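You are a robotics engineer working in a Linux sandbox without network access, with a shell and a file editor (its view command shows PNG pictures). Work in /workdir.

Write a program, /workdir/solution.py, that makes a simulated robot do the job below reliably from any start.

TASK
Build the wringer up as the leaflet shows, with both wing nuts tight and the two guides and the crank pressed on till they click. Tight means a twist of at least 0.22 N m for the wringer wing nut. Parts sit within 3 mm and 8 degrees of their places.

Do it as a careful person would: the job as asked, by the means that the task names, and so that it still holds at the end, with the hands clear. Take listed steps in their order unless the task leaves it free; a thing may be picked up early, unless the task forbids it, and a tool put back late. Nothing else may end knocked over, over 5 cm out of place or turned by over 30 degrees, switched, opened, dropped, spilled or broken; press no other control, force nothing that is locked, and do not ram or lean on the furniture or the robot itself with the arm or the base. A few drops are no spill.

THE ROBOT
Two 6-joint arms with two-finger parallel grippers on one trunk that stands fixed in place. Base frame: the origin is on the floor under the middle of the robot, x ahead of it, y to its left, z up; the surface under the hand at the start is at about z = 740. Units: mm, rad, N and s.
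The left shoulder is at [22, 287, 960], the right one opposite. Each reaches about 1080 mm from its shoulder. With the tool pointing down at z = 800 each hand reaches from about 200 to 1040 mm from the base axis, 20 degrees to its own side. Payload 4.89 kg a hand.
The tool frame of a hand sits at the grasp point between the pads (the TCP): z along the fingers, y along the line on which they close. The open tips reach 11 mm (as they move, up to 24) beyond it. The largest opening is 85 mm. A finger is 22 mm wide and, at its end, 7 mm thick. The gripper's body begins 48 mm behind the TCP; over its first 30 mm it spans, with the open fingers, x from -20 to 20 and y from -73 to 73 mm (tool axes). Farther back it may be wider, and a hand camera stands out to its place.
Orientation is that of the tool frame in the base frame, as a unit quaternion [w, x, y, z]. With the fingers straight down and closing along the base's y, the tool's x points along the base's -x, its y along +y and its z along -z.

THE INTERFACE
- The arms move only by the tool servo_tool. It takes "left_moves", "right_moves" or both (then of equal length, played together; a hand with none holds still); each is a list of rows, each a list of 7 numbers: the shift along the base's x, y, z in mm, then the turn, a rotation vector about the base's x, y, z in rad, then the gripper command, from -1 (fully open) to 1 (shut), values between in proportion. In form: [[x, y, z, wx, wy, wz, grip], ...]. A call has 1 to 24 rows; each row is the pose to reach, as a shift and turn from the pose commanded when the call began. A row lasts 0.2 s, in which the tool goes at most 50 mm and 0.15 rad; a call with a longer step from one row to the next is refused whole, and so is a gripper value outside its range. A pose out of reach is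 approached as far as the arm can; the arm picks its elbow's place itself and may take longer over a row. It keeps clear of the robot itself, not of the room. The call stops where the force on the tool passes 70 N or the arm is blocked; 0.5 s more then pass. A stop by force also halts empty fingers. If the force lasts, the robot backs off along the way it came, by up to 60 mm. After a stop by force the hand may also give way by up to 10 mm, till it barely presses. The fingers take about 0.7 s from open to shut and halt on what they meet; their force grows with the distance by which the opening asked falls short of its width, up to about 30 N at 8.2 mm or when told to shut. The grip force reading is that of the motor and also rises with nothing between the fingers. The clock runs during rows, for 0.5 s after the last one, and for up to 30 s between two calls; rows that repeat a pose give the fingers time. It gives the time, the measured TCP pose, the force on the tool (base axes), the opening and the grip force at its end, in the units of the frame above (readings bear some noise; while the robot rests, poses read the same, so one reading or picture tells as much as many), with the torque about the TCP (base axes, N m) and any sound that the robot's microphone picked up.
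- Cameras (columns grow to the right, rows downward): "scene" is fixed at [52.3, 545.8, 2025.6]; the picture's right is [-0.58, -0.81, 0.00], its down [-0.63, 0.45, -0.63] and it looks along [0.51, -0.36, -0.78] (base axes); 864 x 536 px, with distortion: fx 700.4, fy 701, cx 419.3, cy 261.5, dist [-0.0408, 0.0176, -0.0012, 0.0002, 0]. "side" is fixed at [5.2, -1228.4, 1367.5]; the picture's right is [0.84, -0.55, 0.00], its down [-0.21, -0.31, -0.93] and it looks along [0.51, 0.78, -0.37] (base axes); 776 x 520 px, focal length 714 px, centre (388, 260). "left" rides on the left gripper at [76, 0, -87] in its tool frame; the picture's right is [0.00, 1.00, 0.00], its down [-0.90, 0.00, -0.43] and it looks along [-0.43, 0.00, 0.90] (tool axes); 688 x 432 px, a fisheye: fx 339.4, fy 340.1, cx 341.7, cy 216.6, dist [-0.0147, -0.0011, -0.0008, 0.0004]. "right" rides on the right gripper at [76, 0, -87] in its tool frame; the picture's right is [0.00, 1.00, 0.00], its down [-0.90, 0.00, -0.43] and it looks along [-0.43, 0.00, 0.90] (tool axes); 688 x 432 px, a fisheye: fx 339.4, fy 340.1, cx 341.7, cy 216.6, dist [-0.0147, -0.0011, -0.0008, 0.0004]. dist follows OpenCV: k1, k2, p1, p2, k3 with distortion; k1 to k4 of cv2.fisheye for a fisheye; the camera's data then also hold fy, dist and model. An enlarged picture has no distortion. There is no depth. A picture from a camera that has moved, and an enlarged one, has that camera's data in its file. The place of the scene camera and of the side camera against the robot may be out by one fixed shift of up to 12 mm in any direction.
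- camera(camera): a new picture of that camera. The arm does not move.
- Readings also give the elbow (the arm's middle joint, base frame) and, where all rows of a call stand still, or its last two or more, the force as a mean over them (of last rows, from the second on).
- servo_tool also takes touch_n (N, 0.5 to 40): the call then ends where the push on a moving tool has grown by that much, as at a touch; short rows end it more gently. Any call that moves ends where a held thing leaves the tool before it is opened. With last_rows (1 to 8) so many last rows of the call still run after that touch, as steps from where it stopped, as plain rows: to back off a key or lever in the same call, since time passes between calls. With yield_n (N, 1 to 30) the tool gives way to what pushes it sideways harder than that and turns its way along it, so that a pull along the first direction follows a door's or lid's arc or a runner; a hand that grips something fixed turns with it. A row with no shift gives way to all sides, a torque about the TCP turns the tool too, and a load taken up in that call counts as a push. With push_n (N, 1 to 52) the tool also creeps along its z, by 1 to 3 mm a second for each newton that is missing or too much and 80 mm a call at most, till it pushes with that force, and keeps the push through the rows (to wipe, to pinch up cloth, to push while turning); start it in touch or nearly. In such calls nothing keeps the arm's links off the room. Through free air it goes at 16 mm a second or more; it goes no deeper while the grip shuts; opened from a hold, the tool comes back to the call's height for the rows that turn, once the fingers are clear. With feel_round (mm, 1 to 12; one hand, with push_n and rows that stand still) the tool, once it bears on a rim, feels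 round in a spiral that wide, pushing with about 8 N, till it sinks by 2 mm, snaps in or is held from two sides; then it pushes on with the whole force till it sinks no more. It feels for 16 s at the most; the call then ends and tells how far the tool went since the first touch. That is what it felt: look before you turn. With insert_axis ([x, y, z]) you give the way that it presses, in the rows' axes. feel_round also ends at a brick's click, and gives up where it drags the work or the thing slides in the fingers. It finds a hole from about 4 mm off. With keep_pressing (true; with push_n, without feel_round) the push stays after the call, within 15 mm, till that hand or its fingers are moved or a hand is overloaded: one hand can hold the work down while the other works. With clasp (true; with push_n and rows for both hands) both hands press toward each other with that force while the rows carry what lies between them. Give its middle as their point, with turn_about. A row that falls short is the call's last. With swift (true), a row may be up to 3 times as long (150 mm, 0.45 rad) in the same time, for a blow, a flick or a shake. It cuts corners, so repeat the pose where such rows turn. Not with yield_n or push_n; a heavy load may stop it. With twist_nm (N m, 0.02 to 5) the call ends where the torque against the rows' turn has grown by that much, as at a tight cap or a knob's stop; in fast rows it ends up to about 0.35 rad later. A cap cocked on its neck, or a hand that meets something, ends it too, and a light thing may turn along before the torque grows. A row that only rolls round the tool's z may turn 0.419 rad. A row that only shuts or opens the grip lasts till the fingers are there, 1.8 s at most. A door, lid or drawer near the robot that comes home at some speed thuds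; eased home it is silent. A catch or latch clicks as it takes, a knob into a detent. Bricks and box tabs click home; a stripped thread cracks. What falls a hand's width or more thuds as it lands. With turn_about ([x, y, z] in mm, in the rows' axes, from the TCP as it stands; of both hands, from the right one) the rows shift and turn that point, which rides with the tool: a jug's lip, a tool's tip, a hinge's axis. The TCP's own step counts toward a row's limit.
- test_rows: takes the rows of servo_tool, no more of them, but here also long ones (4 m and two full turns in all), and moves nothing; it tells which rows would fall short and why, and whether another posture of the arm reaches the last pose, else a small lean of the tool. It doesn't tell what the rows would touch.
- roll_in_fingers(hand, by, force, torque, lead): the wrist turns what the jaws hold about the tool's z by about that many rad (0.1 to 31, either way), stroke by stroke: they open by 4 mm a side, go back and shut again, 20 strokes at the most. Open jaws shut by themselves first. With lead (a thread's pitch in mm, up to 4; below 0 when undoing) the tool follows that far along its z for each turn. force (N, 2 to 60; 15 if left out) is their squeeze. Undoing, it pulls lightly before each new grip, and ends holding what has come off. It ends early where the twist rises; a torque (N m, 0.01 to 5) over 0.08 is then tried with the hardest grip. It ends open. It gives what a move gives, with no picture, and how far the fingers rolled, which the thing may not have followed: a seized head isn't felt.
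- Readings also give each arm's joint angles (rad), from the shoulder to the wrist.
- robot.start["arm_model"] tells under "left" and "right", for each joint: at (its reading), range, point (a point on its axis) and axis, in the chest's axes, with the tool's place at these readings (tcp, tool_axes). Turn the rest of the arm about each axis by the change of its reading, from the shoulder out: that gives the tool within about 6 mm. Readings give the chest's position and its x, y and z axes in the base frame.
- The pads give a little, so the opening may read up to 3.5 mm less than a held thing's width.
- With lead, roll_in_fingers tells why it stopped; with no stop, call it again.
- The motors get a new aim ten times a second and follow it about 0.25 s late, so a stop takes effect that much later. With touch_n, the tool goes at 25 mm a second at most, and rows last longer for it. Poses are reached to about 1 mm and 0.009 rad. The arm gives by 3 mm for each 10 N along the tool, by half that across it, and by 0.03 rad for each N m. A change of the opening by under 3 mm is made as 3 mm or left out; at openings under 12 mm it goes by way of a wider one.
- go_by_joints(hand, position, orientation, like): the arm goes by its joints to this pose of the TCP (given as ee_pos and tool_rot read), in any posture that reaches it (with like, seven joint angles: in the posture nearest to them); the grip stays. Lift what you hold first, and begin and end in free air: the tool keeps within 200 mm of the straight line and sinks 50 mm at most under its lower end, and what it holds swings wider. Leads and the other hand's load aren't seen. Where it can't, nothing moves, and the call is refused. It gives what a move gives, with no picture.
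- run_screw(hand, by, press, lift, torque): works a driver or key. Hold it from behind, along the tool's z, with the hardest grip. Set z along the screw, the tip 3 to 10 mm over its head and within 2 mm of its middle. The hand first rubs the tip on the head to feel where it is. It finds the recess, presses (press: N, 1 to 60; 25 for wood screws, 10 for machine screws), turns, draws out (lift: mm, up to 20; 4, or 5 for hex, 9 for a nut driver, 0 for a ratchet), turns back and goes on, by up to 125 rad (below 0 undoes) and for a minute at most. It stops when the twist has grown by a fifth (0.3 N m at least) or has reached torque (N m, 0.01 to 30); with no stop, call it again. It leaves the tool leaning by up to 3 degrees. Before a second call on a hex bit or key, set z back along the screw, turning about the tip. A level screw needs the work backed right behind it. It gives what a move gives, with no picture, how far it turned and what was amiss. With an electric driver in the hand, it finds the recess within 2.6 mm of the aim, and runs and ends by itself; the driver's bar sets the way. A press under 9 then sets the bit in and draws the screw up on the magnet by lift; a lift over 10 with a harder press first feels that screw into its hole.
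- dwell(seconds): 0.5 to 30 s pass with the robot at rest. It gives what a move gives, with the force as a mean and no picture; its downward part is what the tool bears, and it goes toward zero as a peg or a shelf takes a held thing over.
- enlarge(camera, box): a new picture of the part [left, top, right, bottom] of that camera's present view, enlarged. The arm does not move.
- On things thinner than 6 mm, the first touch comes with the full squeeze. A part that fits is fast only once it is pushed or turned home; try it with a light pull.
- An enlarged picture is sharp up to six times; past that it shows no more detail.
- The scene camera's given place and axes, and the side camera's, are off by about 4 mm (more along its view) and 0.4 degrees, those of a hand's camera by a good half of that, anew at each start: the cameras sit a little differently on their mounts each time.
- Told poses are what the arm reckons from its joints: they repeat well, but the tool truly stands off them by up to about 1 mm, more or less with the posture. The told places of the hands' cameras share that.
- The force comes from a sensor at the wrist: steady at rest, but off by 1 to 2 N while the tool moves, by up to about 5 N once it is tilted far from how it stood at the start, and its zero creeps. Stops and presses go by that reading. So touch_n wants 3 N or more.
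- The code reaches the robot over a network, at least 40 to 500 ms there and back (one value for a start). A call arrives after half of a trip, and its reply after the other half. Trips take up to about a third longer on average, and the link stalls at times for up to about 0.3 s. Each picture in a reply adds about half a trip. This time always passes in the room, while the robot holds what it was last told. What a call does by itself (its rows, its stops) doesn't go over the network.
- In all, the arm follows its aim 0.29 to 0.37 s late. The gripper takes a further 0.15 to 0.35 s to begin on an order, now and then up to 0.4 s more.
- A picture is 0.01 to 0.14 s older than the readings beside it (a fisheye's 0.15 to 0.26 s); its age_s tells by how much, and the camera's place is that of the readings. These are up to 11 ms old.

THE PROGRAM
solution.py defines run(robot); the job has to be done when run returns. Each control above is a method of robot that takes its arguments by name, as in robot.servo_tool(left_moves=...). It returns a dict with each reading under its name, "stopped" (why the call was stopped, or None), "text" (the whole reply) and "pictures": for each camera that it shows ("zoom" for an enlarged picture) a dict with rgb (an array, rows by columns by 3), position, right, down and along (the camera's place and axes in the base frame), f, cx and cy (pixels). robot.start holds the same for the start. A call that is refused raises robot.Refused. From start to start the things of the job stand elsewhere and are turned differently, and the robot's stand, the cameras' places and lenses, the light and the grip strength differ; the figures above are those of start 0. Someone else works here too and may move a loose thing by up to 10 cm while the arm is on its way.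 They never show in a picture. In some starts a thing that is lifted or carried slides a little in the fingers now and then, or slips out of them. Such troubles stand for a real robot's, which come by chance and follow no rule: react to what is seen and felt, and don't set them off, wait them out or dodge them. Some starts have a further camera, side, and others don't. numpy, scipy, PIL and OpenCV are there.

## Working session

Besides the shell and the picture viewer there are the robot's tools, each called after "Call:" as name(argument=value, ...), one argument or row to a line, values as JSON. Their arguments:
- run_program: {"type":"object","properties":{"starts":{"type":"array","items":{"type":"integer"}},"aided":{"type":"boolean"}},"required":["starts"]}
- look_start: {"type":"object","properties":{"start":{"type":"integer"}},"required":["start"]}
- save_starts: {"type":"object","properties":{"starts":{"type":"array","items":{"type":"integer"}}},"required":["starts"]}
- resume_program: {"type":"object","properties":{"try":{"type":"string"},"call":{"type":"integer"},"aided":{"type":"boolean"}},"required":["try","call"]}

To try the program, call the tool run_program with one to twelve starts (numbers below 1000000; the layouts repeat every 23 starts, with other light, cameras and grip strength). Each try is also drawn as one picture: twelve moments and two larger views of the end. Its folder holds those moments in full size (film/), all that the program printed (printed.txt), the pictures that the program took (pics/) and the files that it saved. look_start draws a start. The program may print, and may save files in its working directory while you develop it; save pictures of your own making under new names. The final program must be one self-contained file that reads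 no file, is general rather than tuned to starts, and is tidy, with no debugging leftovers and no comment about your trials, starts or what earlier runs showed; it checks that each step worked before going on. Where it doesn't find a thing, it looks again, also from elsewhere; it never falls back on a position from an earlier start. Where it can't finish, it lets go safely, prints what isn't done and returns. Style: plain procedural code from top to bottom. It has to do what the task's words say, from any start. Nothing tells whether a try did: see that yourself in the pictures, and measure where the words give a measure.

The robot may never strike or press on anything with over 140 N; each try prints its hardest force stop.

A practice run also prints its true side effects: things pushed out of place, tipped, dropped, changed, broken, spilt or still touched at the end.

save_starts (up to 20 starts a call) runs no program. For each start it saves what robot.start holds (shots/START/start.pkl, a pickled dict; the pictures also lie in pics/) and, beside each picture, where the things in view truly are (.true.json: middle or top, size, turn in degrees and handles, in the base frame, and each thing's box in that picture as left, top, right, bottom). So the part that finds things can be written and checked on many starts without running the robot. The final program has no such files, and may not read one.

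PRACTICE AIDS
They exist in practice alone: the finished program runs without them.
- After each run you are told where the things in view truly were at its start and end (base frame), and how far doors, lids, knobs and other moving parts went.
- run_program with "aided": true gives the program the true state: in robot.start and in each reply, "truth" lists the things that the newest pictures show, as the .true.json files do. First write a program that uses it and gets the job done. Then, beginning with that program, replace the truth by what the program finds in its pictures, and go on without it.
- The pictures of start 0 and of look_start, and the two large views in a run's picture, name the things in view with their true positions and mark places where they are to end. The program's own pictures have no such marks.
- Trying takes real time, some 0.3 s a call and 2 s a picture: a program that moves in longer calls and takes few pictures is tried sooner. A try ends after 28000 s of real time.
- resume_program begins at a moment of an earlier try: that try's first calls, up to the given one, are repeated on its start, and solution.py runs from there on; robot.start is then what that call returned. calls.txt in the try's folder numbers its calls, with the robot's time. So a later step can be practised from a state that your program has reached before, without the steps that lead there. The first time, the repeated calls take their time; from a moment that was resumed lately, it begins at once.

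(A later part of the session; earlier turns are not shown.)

```bash
cd /workdir/dev; cat src/04_vision.py src/05_moves.py src/06_survey.py
```

```text
# ---------------------------------------------------------------- pictures

def camera_pose(shot):
    u, _, vt = np.linalg.svd(np.c_[shot["right"], shot["down"], shot["along"]])
    return pose(u @ vt, shot["position"])


def picture(arm, shot):
    """An enlarged picture with its pose, and its colours told against those of the table."""
    told = camera_pose(shot)
    rgb = cv2.GaussianBlur(shot["rgb"][..., :3].astype(np.float32), (0, 0), 1.0)
    r, g, b = np.moveaxis(np.log(rgb + 12), 2, 0)
    tint = np.dstack([(r + g + b) / 3, r - g - 0.45 * (g - b), g - b])
    some = tint[::4, ::4][rgb[::4, ::4].max(2) < 250]
    if arm.table_tint is None:
        yellowish = some[(some[:, 0] > 4.3) & (abs(some[:, 1]) < 0.1) & (some[:, 2] > 0.08)]
        table = np.median(yellowish if len(yellowish) else some, axis=0)
        if len(yellowish) > 0.15 * len(some):
            arm.table_tint = table
    else:
        table = arm.table_tint
    for _ in range(2):
        alike = some[(abs(some - table) < (0.6, 0.045, 0.06)).all(1)]
        if len(alike) > 0.1 * len(some):
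            table = np.median(alike, axis=0)
    return Record(told=told, eye=told @ arm.camera_error, f=shot["f"],
                  centre=np.array([shot["cx"], shot["cy"]]) - 0.4, size=np.array(rgb.shape[1::-1]),
                  tint=tint - table, lab=cv2.cvtColor(rgb / 255, cv2.COLOR_RGB2Lab),
                  tool=arm.tool, opening=arm.opening)


def likeness(tint, colour):
    """How well each pixel fits the colour, from 0 to 1."""
    def over(value, limit, width):
        return np.clip((value - limit) / width + 0.5, 0, 1)

    light, red, yellow = np.moveaxis(tint, -1, 0)
    if colour == GREEN:
        return over(-red, 0.17, 0.2) * over(-yellow, -0.3, 0.1)
    if colour == WOOD:
        return over(yellow + 0.7 * red, 0.09, 0.07) * over(-yellow, -0.38, 0.1) * over(-abs(red - 0.05), -0.09, 0.05)
    if colour == BROWN:
        return over(red - 0.2 * yellow, 0.105, 0.07) * over(-red, -0.45, 0.1) * over(-light, 0.2, 0.2)
    if colour == SHINY:
        return np.full_like(light, 0.7)
    if colour == TIMBER:
        return np.minimum(1, likeness(tint, WOOD) + likeness(tint, BROWN))
    if colour == BRASS:
        return over(yellow + 0.2 * np.maximum(light, 0), 0.28, 0.2)
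    if colour == RED:
        return over(red, 0.4, 0.25)
    plain = over(-abs(red), -0.095, 0.06)
    if colour == BLACK:
        grey = over(-yellow, 0.06, 0.06) * over(-light, 0.25, 0.25)
        return plain * np.maximum(grey, over(-light, 1.0, 0.3) * over(-yellow, -0.08, 0.06))
    if colour == STEEL:
        return plain * over(-yellow, 0.08, 0.08) * over(light, -1.1, 0.3)
    if colour == CREAM:
        pale = plain * over(-yellow, -0.08, 0.06) * over(light, -1.1, 0.3)
        return pale * (0.45 + 0.55 * over(0.25 * light - yellow, 0.07, 0.06))
    return plain * over(-abs(yellow), -0.09, 0.04) * over(light, -0.9, 0.2)


def project(pic, points):
    """Pixels of points that are given in the camera's axes."""
    return points[..., :2] / np.maximum(points[..., 2:], 5) * pic.f + pic.centre


def pixels(pic, points):
    return project(pic, apply(inv(pic.eye), points))


def on_level(pic, uv, z):
    """Where the rays of these pixels meet the level z."""
    uv = np.atleast_2d(uv)
    rays = np.c_[(uv - pic.centre) / pic.f, np.ones(len(uv))] @ pic.eye[:3, :3].T
    return pic.eye[:3, 3] + rays * (z - pic.eye[2, 3]) / np.minimum(rays[:, 2:], -1e-3)


def hand_things(tool, opening):
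    return [thing("palm", tool)] + [thing(kind, tool @ T) for T in finger_poses(opening) for kind in ("pad", "finger")]


def polygons(pic, item):
    """The bodies of a thing as the picture shows them: (colour, polygon), the farthest first."""
    form, T = SHAPES[item.kind], inv(pic.eye) @ item.pose
    bodies = sorted(zip(form.colours, (apply(T, hull) for hull in form.hulls)), key=lambda b: -norm(b[1].mean(0)))
    return [(colour, cv2.convexHull(project(pic, points).astype(np.float32))[:, 0])
            for colour, points in bodies if points[:, 2].max() > 5]


def fill(image, polygon, value):
    cv2.fillConvexPoly(image, np.round(polygon * 16).astype(np.int32), int(value), cv2.LINE_8, 4)


def covered(pic, items, grow=0):
    """The mask of the pixels that these things cover."""
    mask = np.zeros(pic.size[::-1], np.uint8)
    for item in items:
        for _, polygon in polygons(pic, item):
            fill(mask, polygon, 1)
    return cv2.dilate(mask, np.ones((2 * grow + 1,) * 2)) > 0


def hidden(points, eye, form):
    """Which of the points the shape hides from the eye, all in the shape's axes."""
    rays = unit(eye - points)
    out = np.zeros(len(points), bool)
    near = np.flatnonzero(norm(np.cross(form.middle - points, rays), axis=1) < form.radius)
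    for planes in form.planes if len(near) else ():
        slope = rays[near] @ planes[:, :3].T + 1e-9
        t = -(points[near] @ planes[:, :3].T + planes[:, 3] + 0.05) / slope
        leave = np.minimum(np.where(slope > 0, t, 1e9).min(1), norm(eye - points[near], axis=1))
        out[near] |= leave > np.where(slope < 0, t, 0).max(1).clip(0)
    return out


def in_view(pic, points, things):
    """Which of the points lie in the picture with none of the things before them."""
    seen = apply(inv(pic.eye), points)
    uv = project(pic, seen)
    free = (uv > 4).all(1) & (uv < pic.size - 5).all(1) & (seen[:, 2] > 20)
    for item in things:
        M = inv(item.pose)
        free[free] = ~hidden(apply(M, points[free]), apply(M, pic.eye[:3, 3]), SHAPES[item.kind])
    return free


def outline(pic, kind, T, others):
    """The visible outline of a shape at T in the camera's axes: points, pixels, outward normals, colours."""
    form = SHAPES[kind]
    sight = inv(T)[:3, 3] - form.points
    i = np.flatnonzero((sight * form.face1).sum(1) * (sight * form.face2).sum(1) < 0)
    i = i[in_view(pic, apply(pic.eye @ T, form.points[i]), [thing(kind, pic.eye @ T)] + others)]
    points = form.points[i]
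    uv = project(pic, apply(T, points))
    normal = unit(project(pic, apply(T, points + 0.1 * form.along[i])) - uv)[:, ::-1] * (1, -1)
    outward = project(pic, apply(T, points + 0.1 * (form.face1[i] + form.face2[i]))) - uv
    return points, uv, normal * np.sign((normal * outward).sum(1))[:, None], form.colour[i]


def find_edges(pic, uv, normal, colours, reach):
    """How far along each normal the body's colour ends, and how clear that edge is."""
    gap = int(np.clip(reach.mean(), 5, 8))
    steps = np.arange(-np.ceil(reach.max()) - gap / 2, np.ceil(reach.max()) + gap / 2 + 0.1, 0.5)
    tint = lab = 0
    for aside in (-1.5, 0, 1.5):
        at = (uv + aside * normal[:, ::-1] * (1, -1))[:, None] + steps[:, None] * normal[:, None]
        at = at.astype(np.float32)
        tint = tint + cv2.remap(pic.tint, at, None, cv2.INTER_LINEAR, borderMode=cv2.BORDER_REPLICATE) / 3
        lab = lab + cv2.remap(pic.lab, at, None, cv2.INTER_LINEAR, borderMode=cv2.BORDER_REPLICATE) / 3
    like = np.zeros(tint.shape[:2])
    for colour in set(colours):
        like[colours == colour] = likeness(tint[colours == colour], colour)
    slope = norm((lab[:, gap + 2:2 - gap] - lab[:, gap - 2:-gap - 2]) * (0.5, 1, 1), axis=2)
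    inner, outer = like[:, :-2 * gap], like[:, 2 * gap:]
    merit = np.sqrt(slope) * np.maximum(inner - outer, 0.5 * np.minimum(inner, 0.5) * (colours == CREAM)[:, None])
    steps = steps[gap:-gap]
    peak = (slope >= np.roll(slope, 1, 1)) & (slope > np.roll(slope, -1, 1))
    peak[:, [0, -1]] = False
    best = (merit * peak * np.exp(-(steps / reach[:, None]) ** 2)).argmax(1).clip(1, len(steps) - 2)
    row = np.arange(len(uv))
    a, b, c = (slope[row, best + k] for k in (-1, 0, 1))
    offset = steps[best] + 0.25 * ((a - c) / (a + c - 2 * b - 1e-6)).clip(-1, 1)
    return offset, ((merit * peak)[row, best] / 0.7 - 0.2).clip(0, 1)


def adjust(sightings, spread, reaches, start=None):
    """Fits unknowns of the given spread so that outlines fall on the pictures' edges.

    A sighting is (picture, kind, function from the unknowns to the pose in the camera's axes,
    things that may hide it). Gives the unknowns and the share of the outlines that agrees.
    """
    spread = np.array(spread, float)
    x = np.zeros(len(spread)) if start is None else start.copy()
    agree = [0]
    for reach in reaches:
        normal_matrix, pull, agree = np.eye(len(x)), -x / spread, []
        for pic, kind, placed, others in sightings:
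            T = placed(x)
            points, uv, normal, colours = outline(pic, kind, T, others)
            if len(points) < 5:
                continue
            scale = pic.f / apply(T, points)[:, 2]
            span = np.minimum(reach * scale + 2, 60)
            offset, weight = find_edges(pic, uv, normal, colours, span)
            agree += list((weight > 0.2) & (abs(offset) < 1 + 0.5 * scale))
            weight = weight / (1 + (offset / (0.5 * span)) ** 2) / (1.5 + 0.3 * scale)
            J = np.array([((project(pic, apply(placed(x + 1e-3 * step), points)) - uv) * normal).sum(1) * 1e3
                          for step in np.diag(spread)]) * weight
            normal_matrix += J @ J.T
            pull = pull + J @ (offset * weight)
        x += spread * np.linalg.solve(normal_matrix, pull)
    return x, sum(agree) / max(len(agree), 20)


def refine(pics, item, others, spread, reaches=(4, 3, 2, 1.2, 0.7, 0.5), axes=np.eye(4)):
    """The pose near the thing's that fits the pictures best. The spread is along the given axes."""
    about = pose(axes[:3, :3], middle(item))
    rest = inv(about) @ item.pose
    sightings = [(pic, item.kind, lambda x, M=inv(pic.eye) @ about: M @ motion(x) @ rest,
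                  others + hand_things(pic.tool, pic.opening)) for pic in pics]
    x, agree = adjust(sightings, spread, reaches)
    return about @ motion(x) @ rest, agree


def blind_mask(pic, others):
    return covered(pic, others + hand_things(pic.tool, pic.opening), 2)


def colour_match(pic, item, others):
    """The share of the thing that is in plain view, and the share of that which has its colours."""
    form, likes = SHAPES[item.kind], []
    for colour, points in zip(form.colours, form.inner):
        points = apply(item.pose, points)
        u, v = pixels(pic, points[in_view(pic, points, others + hand_things(pic.tool, pic.opening))]).astype(int).T
        likes += list(likeness(pic.tint[v, u], colour))
    return len(likes) / sum(map(len, form.inner)), sum(likes) / max(len(likes), 1)


def match_poses(pic, kind, guesses, reach, blind):
    """Slides each guess over the picture by up to reach mm. Gives (score, pose), the best first."""
    form = SHAPES[kind]
    centre = apply(guesses[0], form.middle)
    cell = np.clip(form.radius / 24, 1, max(2.5, form.radius / 60))
    zoom = min(1, apply(inv(pic.eye), centre)[2] / pic.f / cell)
    slack = int(reach / cell) + 2
    drawn = [[(c, (p + 0.5) * zoom - 0.5) for c, p in polygons(pic, thing(kind, T))] for T in guesses]
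    every = np.vstack([p for bodies in drawn for _, p in bodies]).clip(-pic.size * zoom, 2 * pic.size * zoom)
    low = np.floor(every.min(0)) - 5
    size = (every.max(0) + 6 - low).astype(int)
    crop = np.c_[np.eye(2), slack - low]

    def shrunk(image):
        small = cv2.resize(image.astype(np.float32), None, fx=zoom, fy=zoom, interpolation=cv2.INTER_AREA)
        return cv2.warpAffine(small, crop, tuple(size + 2 * slack), flags=cv2.INTER_NEAREST)

    free = shrunk(~blind)
    like = {colour: shrunk(likeness(pic.tint, colour) * ~blind) for colour in set(form.colours)}
    found = []
    for T, bodies in zip(guesses, drawn):
        labels = np.zeros(size[::-1], np.uint8)
        for colour, polygon in bodies:
            fill(labels, polygon - low, colour)
        inside = (labels > 0).astype(np.float32)
        score = -0.7 * cv2.matchTemplate(free, inside, cv2.TM_CCORR)
        for colour in like:
            body = (labels == colour).astype(np.float32)
            rim = cv2.dilate(body, np.ones((7, 7))) * (1 - inside)
            score += cv2.matchTemplate(like[colour], 1.7 * body - 0.7 * rim, cv2.TM_CCORR)
        _, top, _, at = cv2.minMaxLoc(score)
        old = apply(T, form.middle)
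        new = on_level(pic, pixels(pic, old) + (np.array(at) - slack) / zoom, old[2])[0]
        found.append((top / max(inside.sum(), 1), shift(*(new - old)) @ T))
    return sorted(found, key=lambda entry: -entry[0])


def recognise(pic, kinds, uv, reach, others):
    """The thing of one of these kinds that rests on the table near the pixel, with its score."""
    blind = blind_mask(pic, [other for other in others if other.kind != "rack"])
    best = (0, None)
    for kind in kinds:
        form, found = SHAPES[kind], []
        for rest, yaws, doubt in RESTS[kind]:
            height = world.table_z + apply(rest, form.middle)[2]
            x, y, _ = on_level(pic, uv, height)[0]
            guesses = [shift(x, y, world.table_z) @ turn("z", yaw) @ rest for yaw in yaws]
            found += [(score - doubt, doubt, T) for score, T in match_poses(pic, kind, guesses, reach, blind)[:3]]
        found.sort(key=lambda entry: -entry[0])
        for score, doubt, T in found[:5]:
            if score > max(0.15, found[0][0] - 0.2):
                T = match_poses(pic, kind, [T], reach / 2, blind)[0][1]
                wide = max(3, form.radius / 12)
                T, agree = refine([pic], thing(kind, T), others, ON_TABLE, (wide, wide, wide / 2, 1.5, 1, 0.6))
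                share, match = colour_match(pic, thing(kind, T), others)
                score = (agree + match) / 2 * min(1, share / 0.7) - doubt
                if score > best[0]:
                    best = (score, thing(kind, T))
    return best


def over_table(points):
    return ((points[..., :2] > world.table[0] + 6) & (points[..., :2] < world.table[1] - 6)).all(-1)


def patches(pic, colour, known, least):
    """Middles and half sizes (pixels) of the patches of a colour on the table that no known thing explains."""
    rows, columns = np.indices(known[::4, ::4].shape) * 4
    inside = over_table(on_level(pic, np.c_[columns.ravel(), rows.ravel()], world.table_z)).reshape(rows.shape)
    table = cv2.resize(inside.astype(np.uint8), tuple(pic.size), interpolation=cv2.INTER_NEAREST)
    mask = table & (likeness(pic.tint, colour) > 0.5) & ~known
    mask = cv2.morphologyEx(cv2.morphologyEx(mask, cv2.MORPH_OPEN, np.ones((3, 3))), cv2.MORPH_CLOSE, np.ones((5, 5)))
    found = []
    for left, top, width, height, area in cv2.connectedComponentsWithStats(mask)[2][1:]:
        uv = np.array([left + width / 2, top + height / 2])
        scale = pic.f / apply(inv(pic.eye), on_level(pic, uv, world.table_z))[0, 2]
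        if area / scale ** 2 > least:
            found.append((area / scale ** 2, uv, max(width, height) / 2 / scale))
    return sorted(found, key=lambda entry: -entry[0])




# ---------------------------------------------------------------- moves

class Setback(Exception):
    """A step did not work out; the part has to be looked for and tried anew."""


def note(reply):
    """Takes over the readings of a reply."""
    for arm in world.arms:
        if arm.name + "_ee_pos" in reply:
            w, x, y, z = reply[arm.name + "_tool_rot"]
            arm.tool = pose(Rotation.from_quat([x, y, z, w]).as_matrix(), reply[arm.name + "_ee_pos"])
            arm.opening = reply[arm.name + "_opening"]
            arm.force = np.array(reply[arm.name + "_ft_force"])
            arm.torque = np.array(reply[arm.name + "_ft_torque"])
    return reply


def play(arm, poses, bearing=False, **options):
    """Plays poses as rows, and keeps track of the pose that is commanded.

    The tool only stands near that pose, and is held off it while it bears on something.
    """
    rows = [[*map(float, between(arm.aim, T)), arm.jaws] for T in poses]
    reply = note(world.robot.servo_tool(**{arm.name + "_moves": rows}, **options))
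    if "row's line" in (reply["stopped"] or ""):
        passed = [nudged(A, between(A, B) * share) for A, B in zip([arm.aim] + poses, poses)
                  for share in np.linspace(0, 1, 200 // len(poses))]
        arm.aim = min(passed, key=lambda T: remoteness(T, arm.tool))
    elif reply["stopped"] or "push_n" in options:
        arm.aim = arm.tool
    else:
        trust = 0 if bearing else 0.15 if remoteness(poses[-1], arm.tool) < 2.2 else 1
        arm.aim = nudged(poses[-1], trust * between(poses[-1], arm.tool))
    if arm.load and arm.opening < 2:
        kind, arm.load, world.last_seen = arm.load.kind, None, arm.tool[:3, 3]
        raise Setback(f"the {kind} slipped out of the fingers")
    return reply


def follow(arm, way, pace=1.0, **options):
    """Moves the tool through these poses till something stops it. Gives the last reply."""
    steps = [arm.aim]
    for T in way:
        last, gap = steps[-1], between(steps[-1], T)
        count = int(max(norm(gap[:3]) / 46, norm(gap[3:]) / 0.135) / pace) + 1
        steps += [nudged(last, gap * (k + 1) / count) for k in range(count)]
    reply = play(arm, steps[1:23], **options)
    return follow(arm, steps[23:], pace, **options) if steps[23:] and not reply["stopped"] else reply


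def set_jaws(arm, opening):
    arm.jaws = float(np.clip(1 - opening / 42.5, -1, 1))
    return play(arm, [arm.aim], True)


def route(arm, goal):
    """The lowest way to the goal that keeps clear of all that is known."""
    for level in (20, 70, 150, OVER_ALL) if world.surveyed else (OVER_ALL,):
        rise, fall = (way_up(arm, T, level, arm.load) for T in (arm.tool, goal))
        a, b = posture(arm, rise[-1]), posture(arm, fall[-1])
        count = int(norm((b - a) / (2.5, 40, 40, 7, 7, 7))) + 2
        over = [raised(arm, tool_at(arm, q), level, arm.load) for q in np.linspace(a, b, count)]
        if room_along(arm, over, arm.opening if arm.load else 70, world.things, arm.load) > 25:
            break
    return rise[1:-1] + over + fall[-2::-1]


def travel(arm, goal, opening=None):
    """Goes to the goal through free air, with the other arm out of the way, and sets the jaws up there."""
    for other in world.arms:
        if other is not arm:
            park(other)
    arm.parked = False
    way = route(arm, goal)
    if opening and abs(opening - arm.opening) > 1.5:
        top = int(np.argmax([T[2, 3] for T in way])) + 1
        follow(arm, way[:top])
        set_jaws(arm, opening)
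        way = way[top - 1:]
    if stopped := follow(arm, way, 0.7 if arm.load else 1)["stopped"]:
        raise Setback(stopped)


def park(arm):
    if not arm.parked:
        follow(arm, route(arm, tool_at(arm, (arm.side * 45, 350, 420, 0, 0, 0))))
        arm.parked = True


# ---------------------------------------------------------------- finding things

COUNTS = {"trough": 1, "axle block": 2, "cream roller": 1, "red roller": 1, "pressure block": 2, "spring": 2,
          "yoke": 1, "wing nut": 2, "feed board": 1, "guide": 2, "crank": 1, "rack": 1}

# A colour, what a patch of it may be, and the least and the largest area of such a patch.
CLUES = [(RED, ["red roller"], 1500, 2e4), (CREAM, ["cream roller", "trough"], 1500, 3e4),
         (TIMBER, ["rack"], 1500, 4e4), (GREEN, ["yoke"], 1500, 2e4), (GREEN, ["crank"], 300, 4000),
         (WOOD, ["feed board"], 1500, 2e4), (WOOD, ["pressure block"], 300, 5000), (BROWN, ["axle block"], 400, 7000),
         (BRASS, ["wing nut"], 60, 1200), (BLACK, ["spring", "guide"], 120, 2000), (STEEL, ["trough"], 1500, 3e4)]


def snap(arm, item=None, margin=12):
    """A picture from the hand's camera: a wide one, or one enlarged round a thing."""
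    centre, half = np.array([arm.lens.size[0] / 2, 0]), 0.45 * arm.lens.size[1]
    if item:
        points = apply(item.pose, SHAPES[item.kind].corners)[:, None] + margin * np.vstack([np.eye(3), -np.eye(3)])
        seen = apply(inv(arm.tool @ arm.mount), points.reshape(-1, 3))
        angle = np.arctan2(norm(seen[:, :2], axis=1), seen[:, 2])
        uv = (arm.lens.centre + arm.lens.f * angle[:, None] * unit(seen[:, :2])).clip(0, arm.lens.size)
        centre, half = (uv.min(0) + uv.max(0)) / 2, np.clip(np.ptp(uv, axis=0).max() / 2, 50, arm.lens.size[1] / 2)
    centre = centre.clip(half, arm.lens.size - half)
    reply = note(world.robot.enlarge(camera=arm.name, box=[int(v) for v in (*(centre - half), *(centre + half))]))
    return picture(arm, reply["pictures"]["zoom"])


def carried(arm):
    return thing(arm.load.kind, arm.tool @ arm.load.grip)


def besides(item=None):
    """All things but this one, with what the hands carry."""
    return [other for other in world.things if other is not item] + [carried(arm) for arm in world.arms if arm.load]


def forget(item):
    world.things = [other for other in world.things if other is not item]
    world.last_seen = middle(item)


def loose(kind=None):
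    return [item for item in world.things if item.kind in HOLDS and not item.fitted and kind in (None, item.kind)]


def lacks(kind):
    return sum(item.kind == kind for item in besides()) < COUNTS[kind]


def missing():
    return [kind for kind in HOLDS if lacks(kind)]


def lookouts():
    """Arms with poses from which their cameras see the whole depth of the table."""
    return [(arm, raised(arm, shift(635, arm.side * y, world.table_z + 560) @ turn("y", -12) @ DOWN, 0))
            for arm in world.arms for y in (140, 480, 820)]


def frame_views(arm):
    """Poses from which the hand's camera sees the frame from different sides."""
    aim = apply(world.frame.pose, (0, 0, 90))
    heading = np.degrees(np.arctan2(*(aim - arm.base)[1::-1]))
    return [raised(arm, shift(*aim) @ turn("z", heading) @ turn("y", -pitch) @ turn("x", sway) @ turn("z", roll)
                   @ DOWN @ shift(25, 0, -285), OVER_ALL)
            for pitch, sway, roll in ((50, 0, -135), (15, -25, -80), (0, 0, 0), (15, 25, 80), (50, 0, 135))]


def find_table(views):
    """The corners of the table top."""
    grid = np.dstack([*np.mgrid[300:1500:5, -1400:1400:5], np.full((240, 560), world.table_z)])
    plain = np.zeros(grid.shape[:2], np.uint8)
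    for pic in views:
        like = likeness(pic.tint, TABLE).astype(np.float32) * ~blind_mask(pic, [])
        plain |= cv2.remap(like, pixels(pic, grid).astype(np.float32), None, cv2.INTER_LINEAR) > 0.5
    _, labels, stats, _ = cv2.connectedComponentsWithStats(cv2.morphologyEx(plain, cv2.MORPH_OPEN, np.ones((7, 7))))
    top = grid[(labels > 0) & (stats[labels, cv2.CC_STAT_AREA] > 1000)][:, :2]
    return np.percentile(top, (0.2, 99.8), axis=0)


def find_large(kind, colour, views):
    """The best match for a large thing in the wide views."""
    found = [recognise(pic, [kind], uv, SHAPES[kind].radius, world.things)
             for pic in views for _, uv, _ in patches(pic, colour, blind_mask(pic, world.things), 12000)[:2]]
    score, item = max(found, key=lambda entry: entry[0], default=(0, None))
    return item if score > 0.4 else None


def calibrate(frame, views):
    """How a hand camera truly sits, and the frame's pose, from views of the frame."""
    sightings = [(pic, "frame", lambda x, pic=pic, k=12 + 6 * k:
                  inv(pic.told @ motion(x[:6] + x[k:k + 6])) @ frame.pose @ motion(x[6:12]),
                  hand_things(pic.tool, pic.opening)) for k, pic in enumerate(views)]
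    spread = [3] * 3 + [0.004] * 3 + [10, 10, 0.1, 0.0005, 0.0005, 0.05] + ([0.3] * 3 + [0.0005] * 3) * len(views)
    x, agree = adjust(sightings, spread, (8, 5, 4, 3, 2, 1, 0.6, 0.4))
    return motion(x[:6]), frame.pose @ motion(x[6:12]), agree


def look_around(arm, least_score=0.66):
    """Forgets loose things that are gone from the camera's view, and adds missing ones that are in it."""
    pic = snap(arm)
    for item in loose():
        share, match = colour_match(pic, item, besides(item))
        if share > 0.6 and match < 0.35:
            forget(item)
    for colour, kinds, least, most in CLUES if missing() else ():
        for area, uv, half in patches(pic, colour, blind_mask(pic, besides()), least):
            if area > most or not any(map(lacks, kinds)) or covered(pic, loose())[int(uv[1]), int(uv[0])]:
                continue
            spot, radius = on_level(pic, uv, world.table_z + 12)[0], SHAPES[kinds[0]].radius
            close = snap(arm, thing("wing nut", shift(*spot)), 1.4 * radius)
            score, item = recognise(close, kinds, pixels(close, spot), max(15, 0.7 * radius), besides())
            if score > least_score and lacks(item.kind) and over_table(middle(item)):
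                world.things.append(item)


def search():
    """Looks for what is missing, first where a thing was last seen and then from elsewhere."""
    views = [(arm, T, 0.66) for arm, T in lookouts() if world.table[0, 1] - 100 < T[1, 3] < world.table[1, 1] + 100]
    views.sort(key=lambda view: abs(view[1][1, 3] - world.last_seen[1]))
    for arm, T, least_score in views + [(arm, T, 0.6) for arm in world.arms for T in frame_views(arm)]:
        travel(arm, T, 85)
        look_around(arm, least_score)
        if not missing():
            break


def survey():
    """Finds the table, the frame, the leaflet and the parts, and how the hand cameras truly sit."""
    views = []
    for arm, T in lookouts():
        travel(arm, T)
        views.append(snap(arm))
    world.table = find_table(views)
    world.frame = find_large("frame", GREEN, views)
    if not world.frame:
        raise Setback("the frame is not in sight")
    world.things.append(world.frame)
    world.things += filter(None, [find_large("leaflet", STEEL, views)])
    for arm in world.arms[::-1]:
        views = []
        for T in frame_views(arm):
            travel(arm, T)
            views.append(snap(arm, world.frame))
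        arm.camera_error, arm.frame, agree = calibrate(world.frame, views)
        if agree < 0.4:
            raise Setback("the frame is not clearly seen")
        world.frame.pose = arm.frame
    world.frame.pose = nudged(world.arms[0].frame, between(world.arms[0].frame, world.arms[1].frame) / 2)
    world.last_seen = apply(world.frame.pose, (0, 400, 0))
    search()
    world.surveyed = True
```

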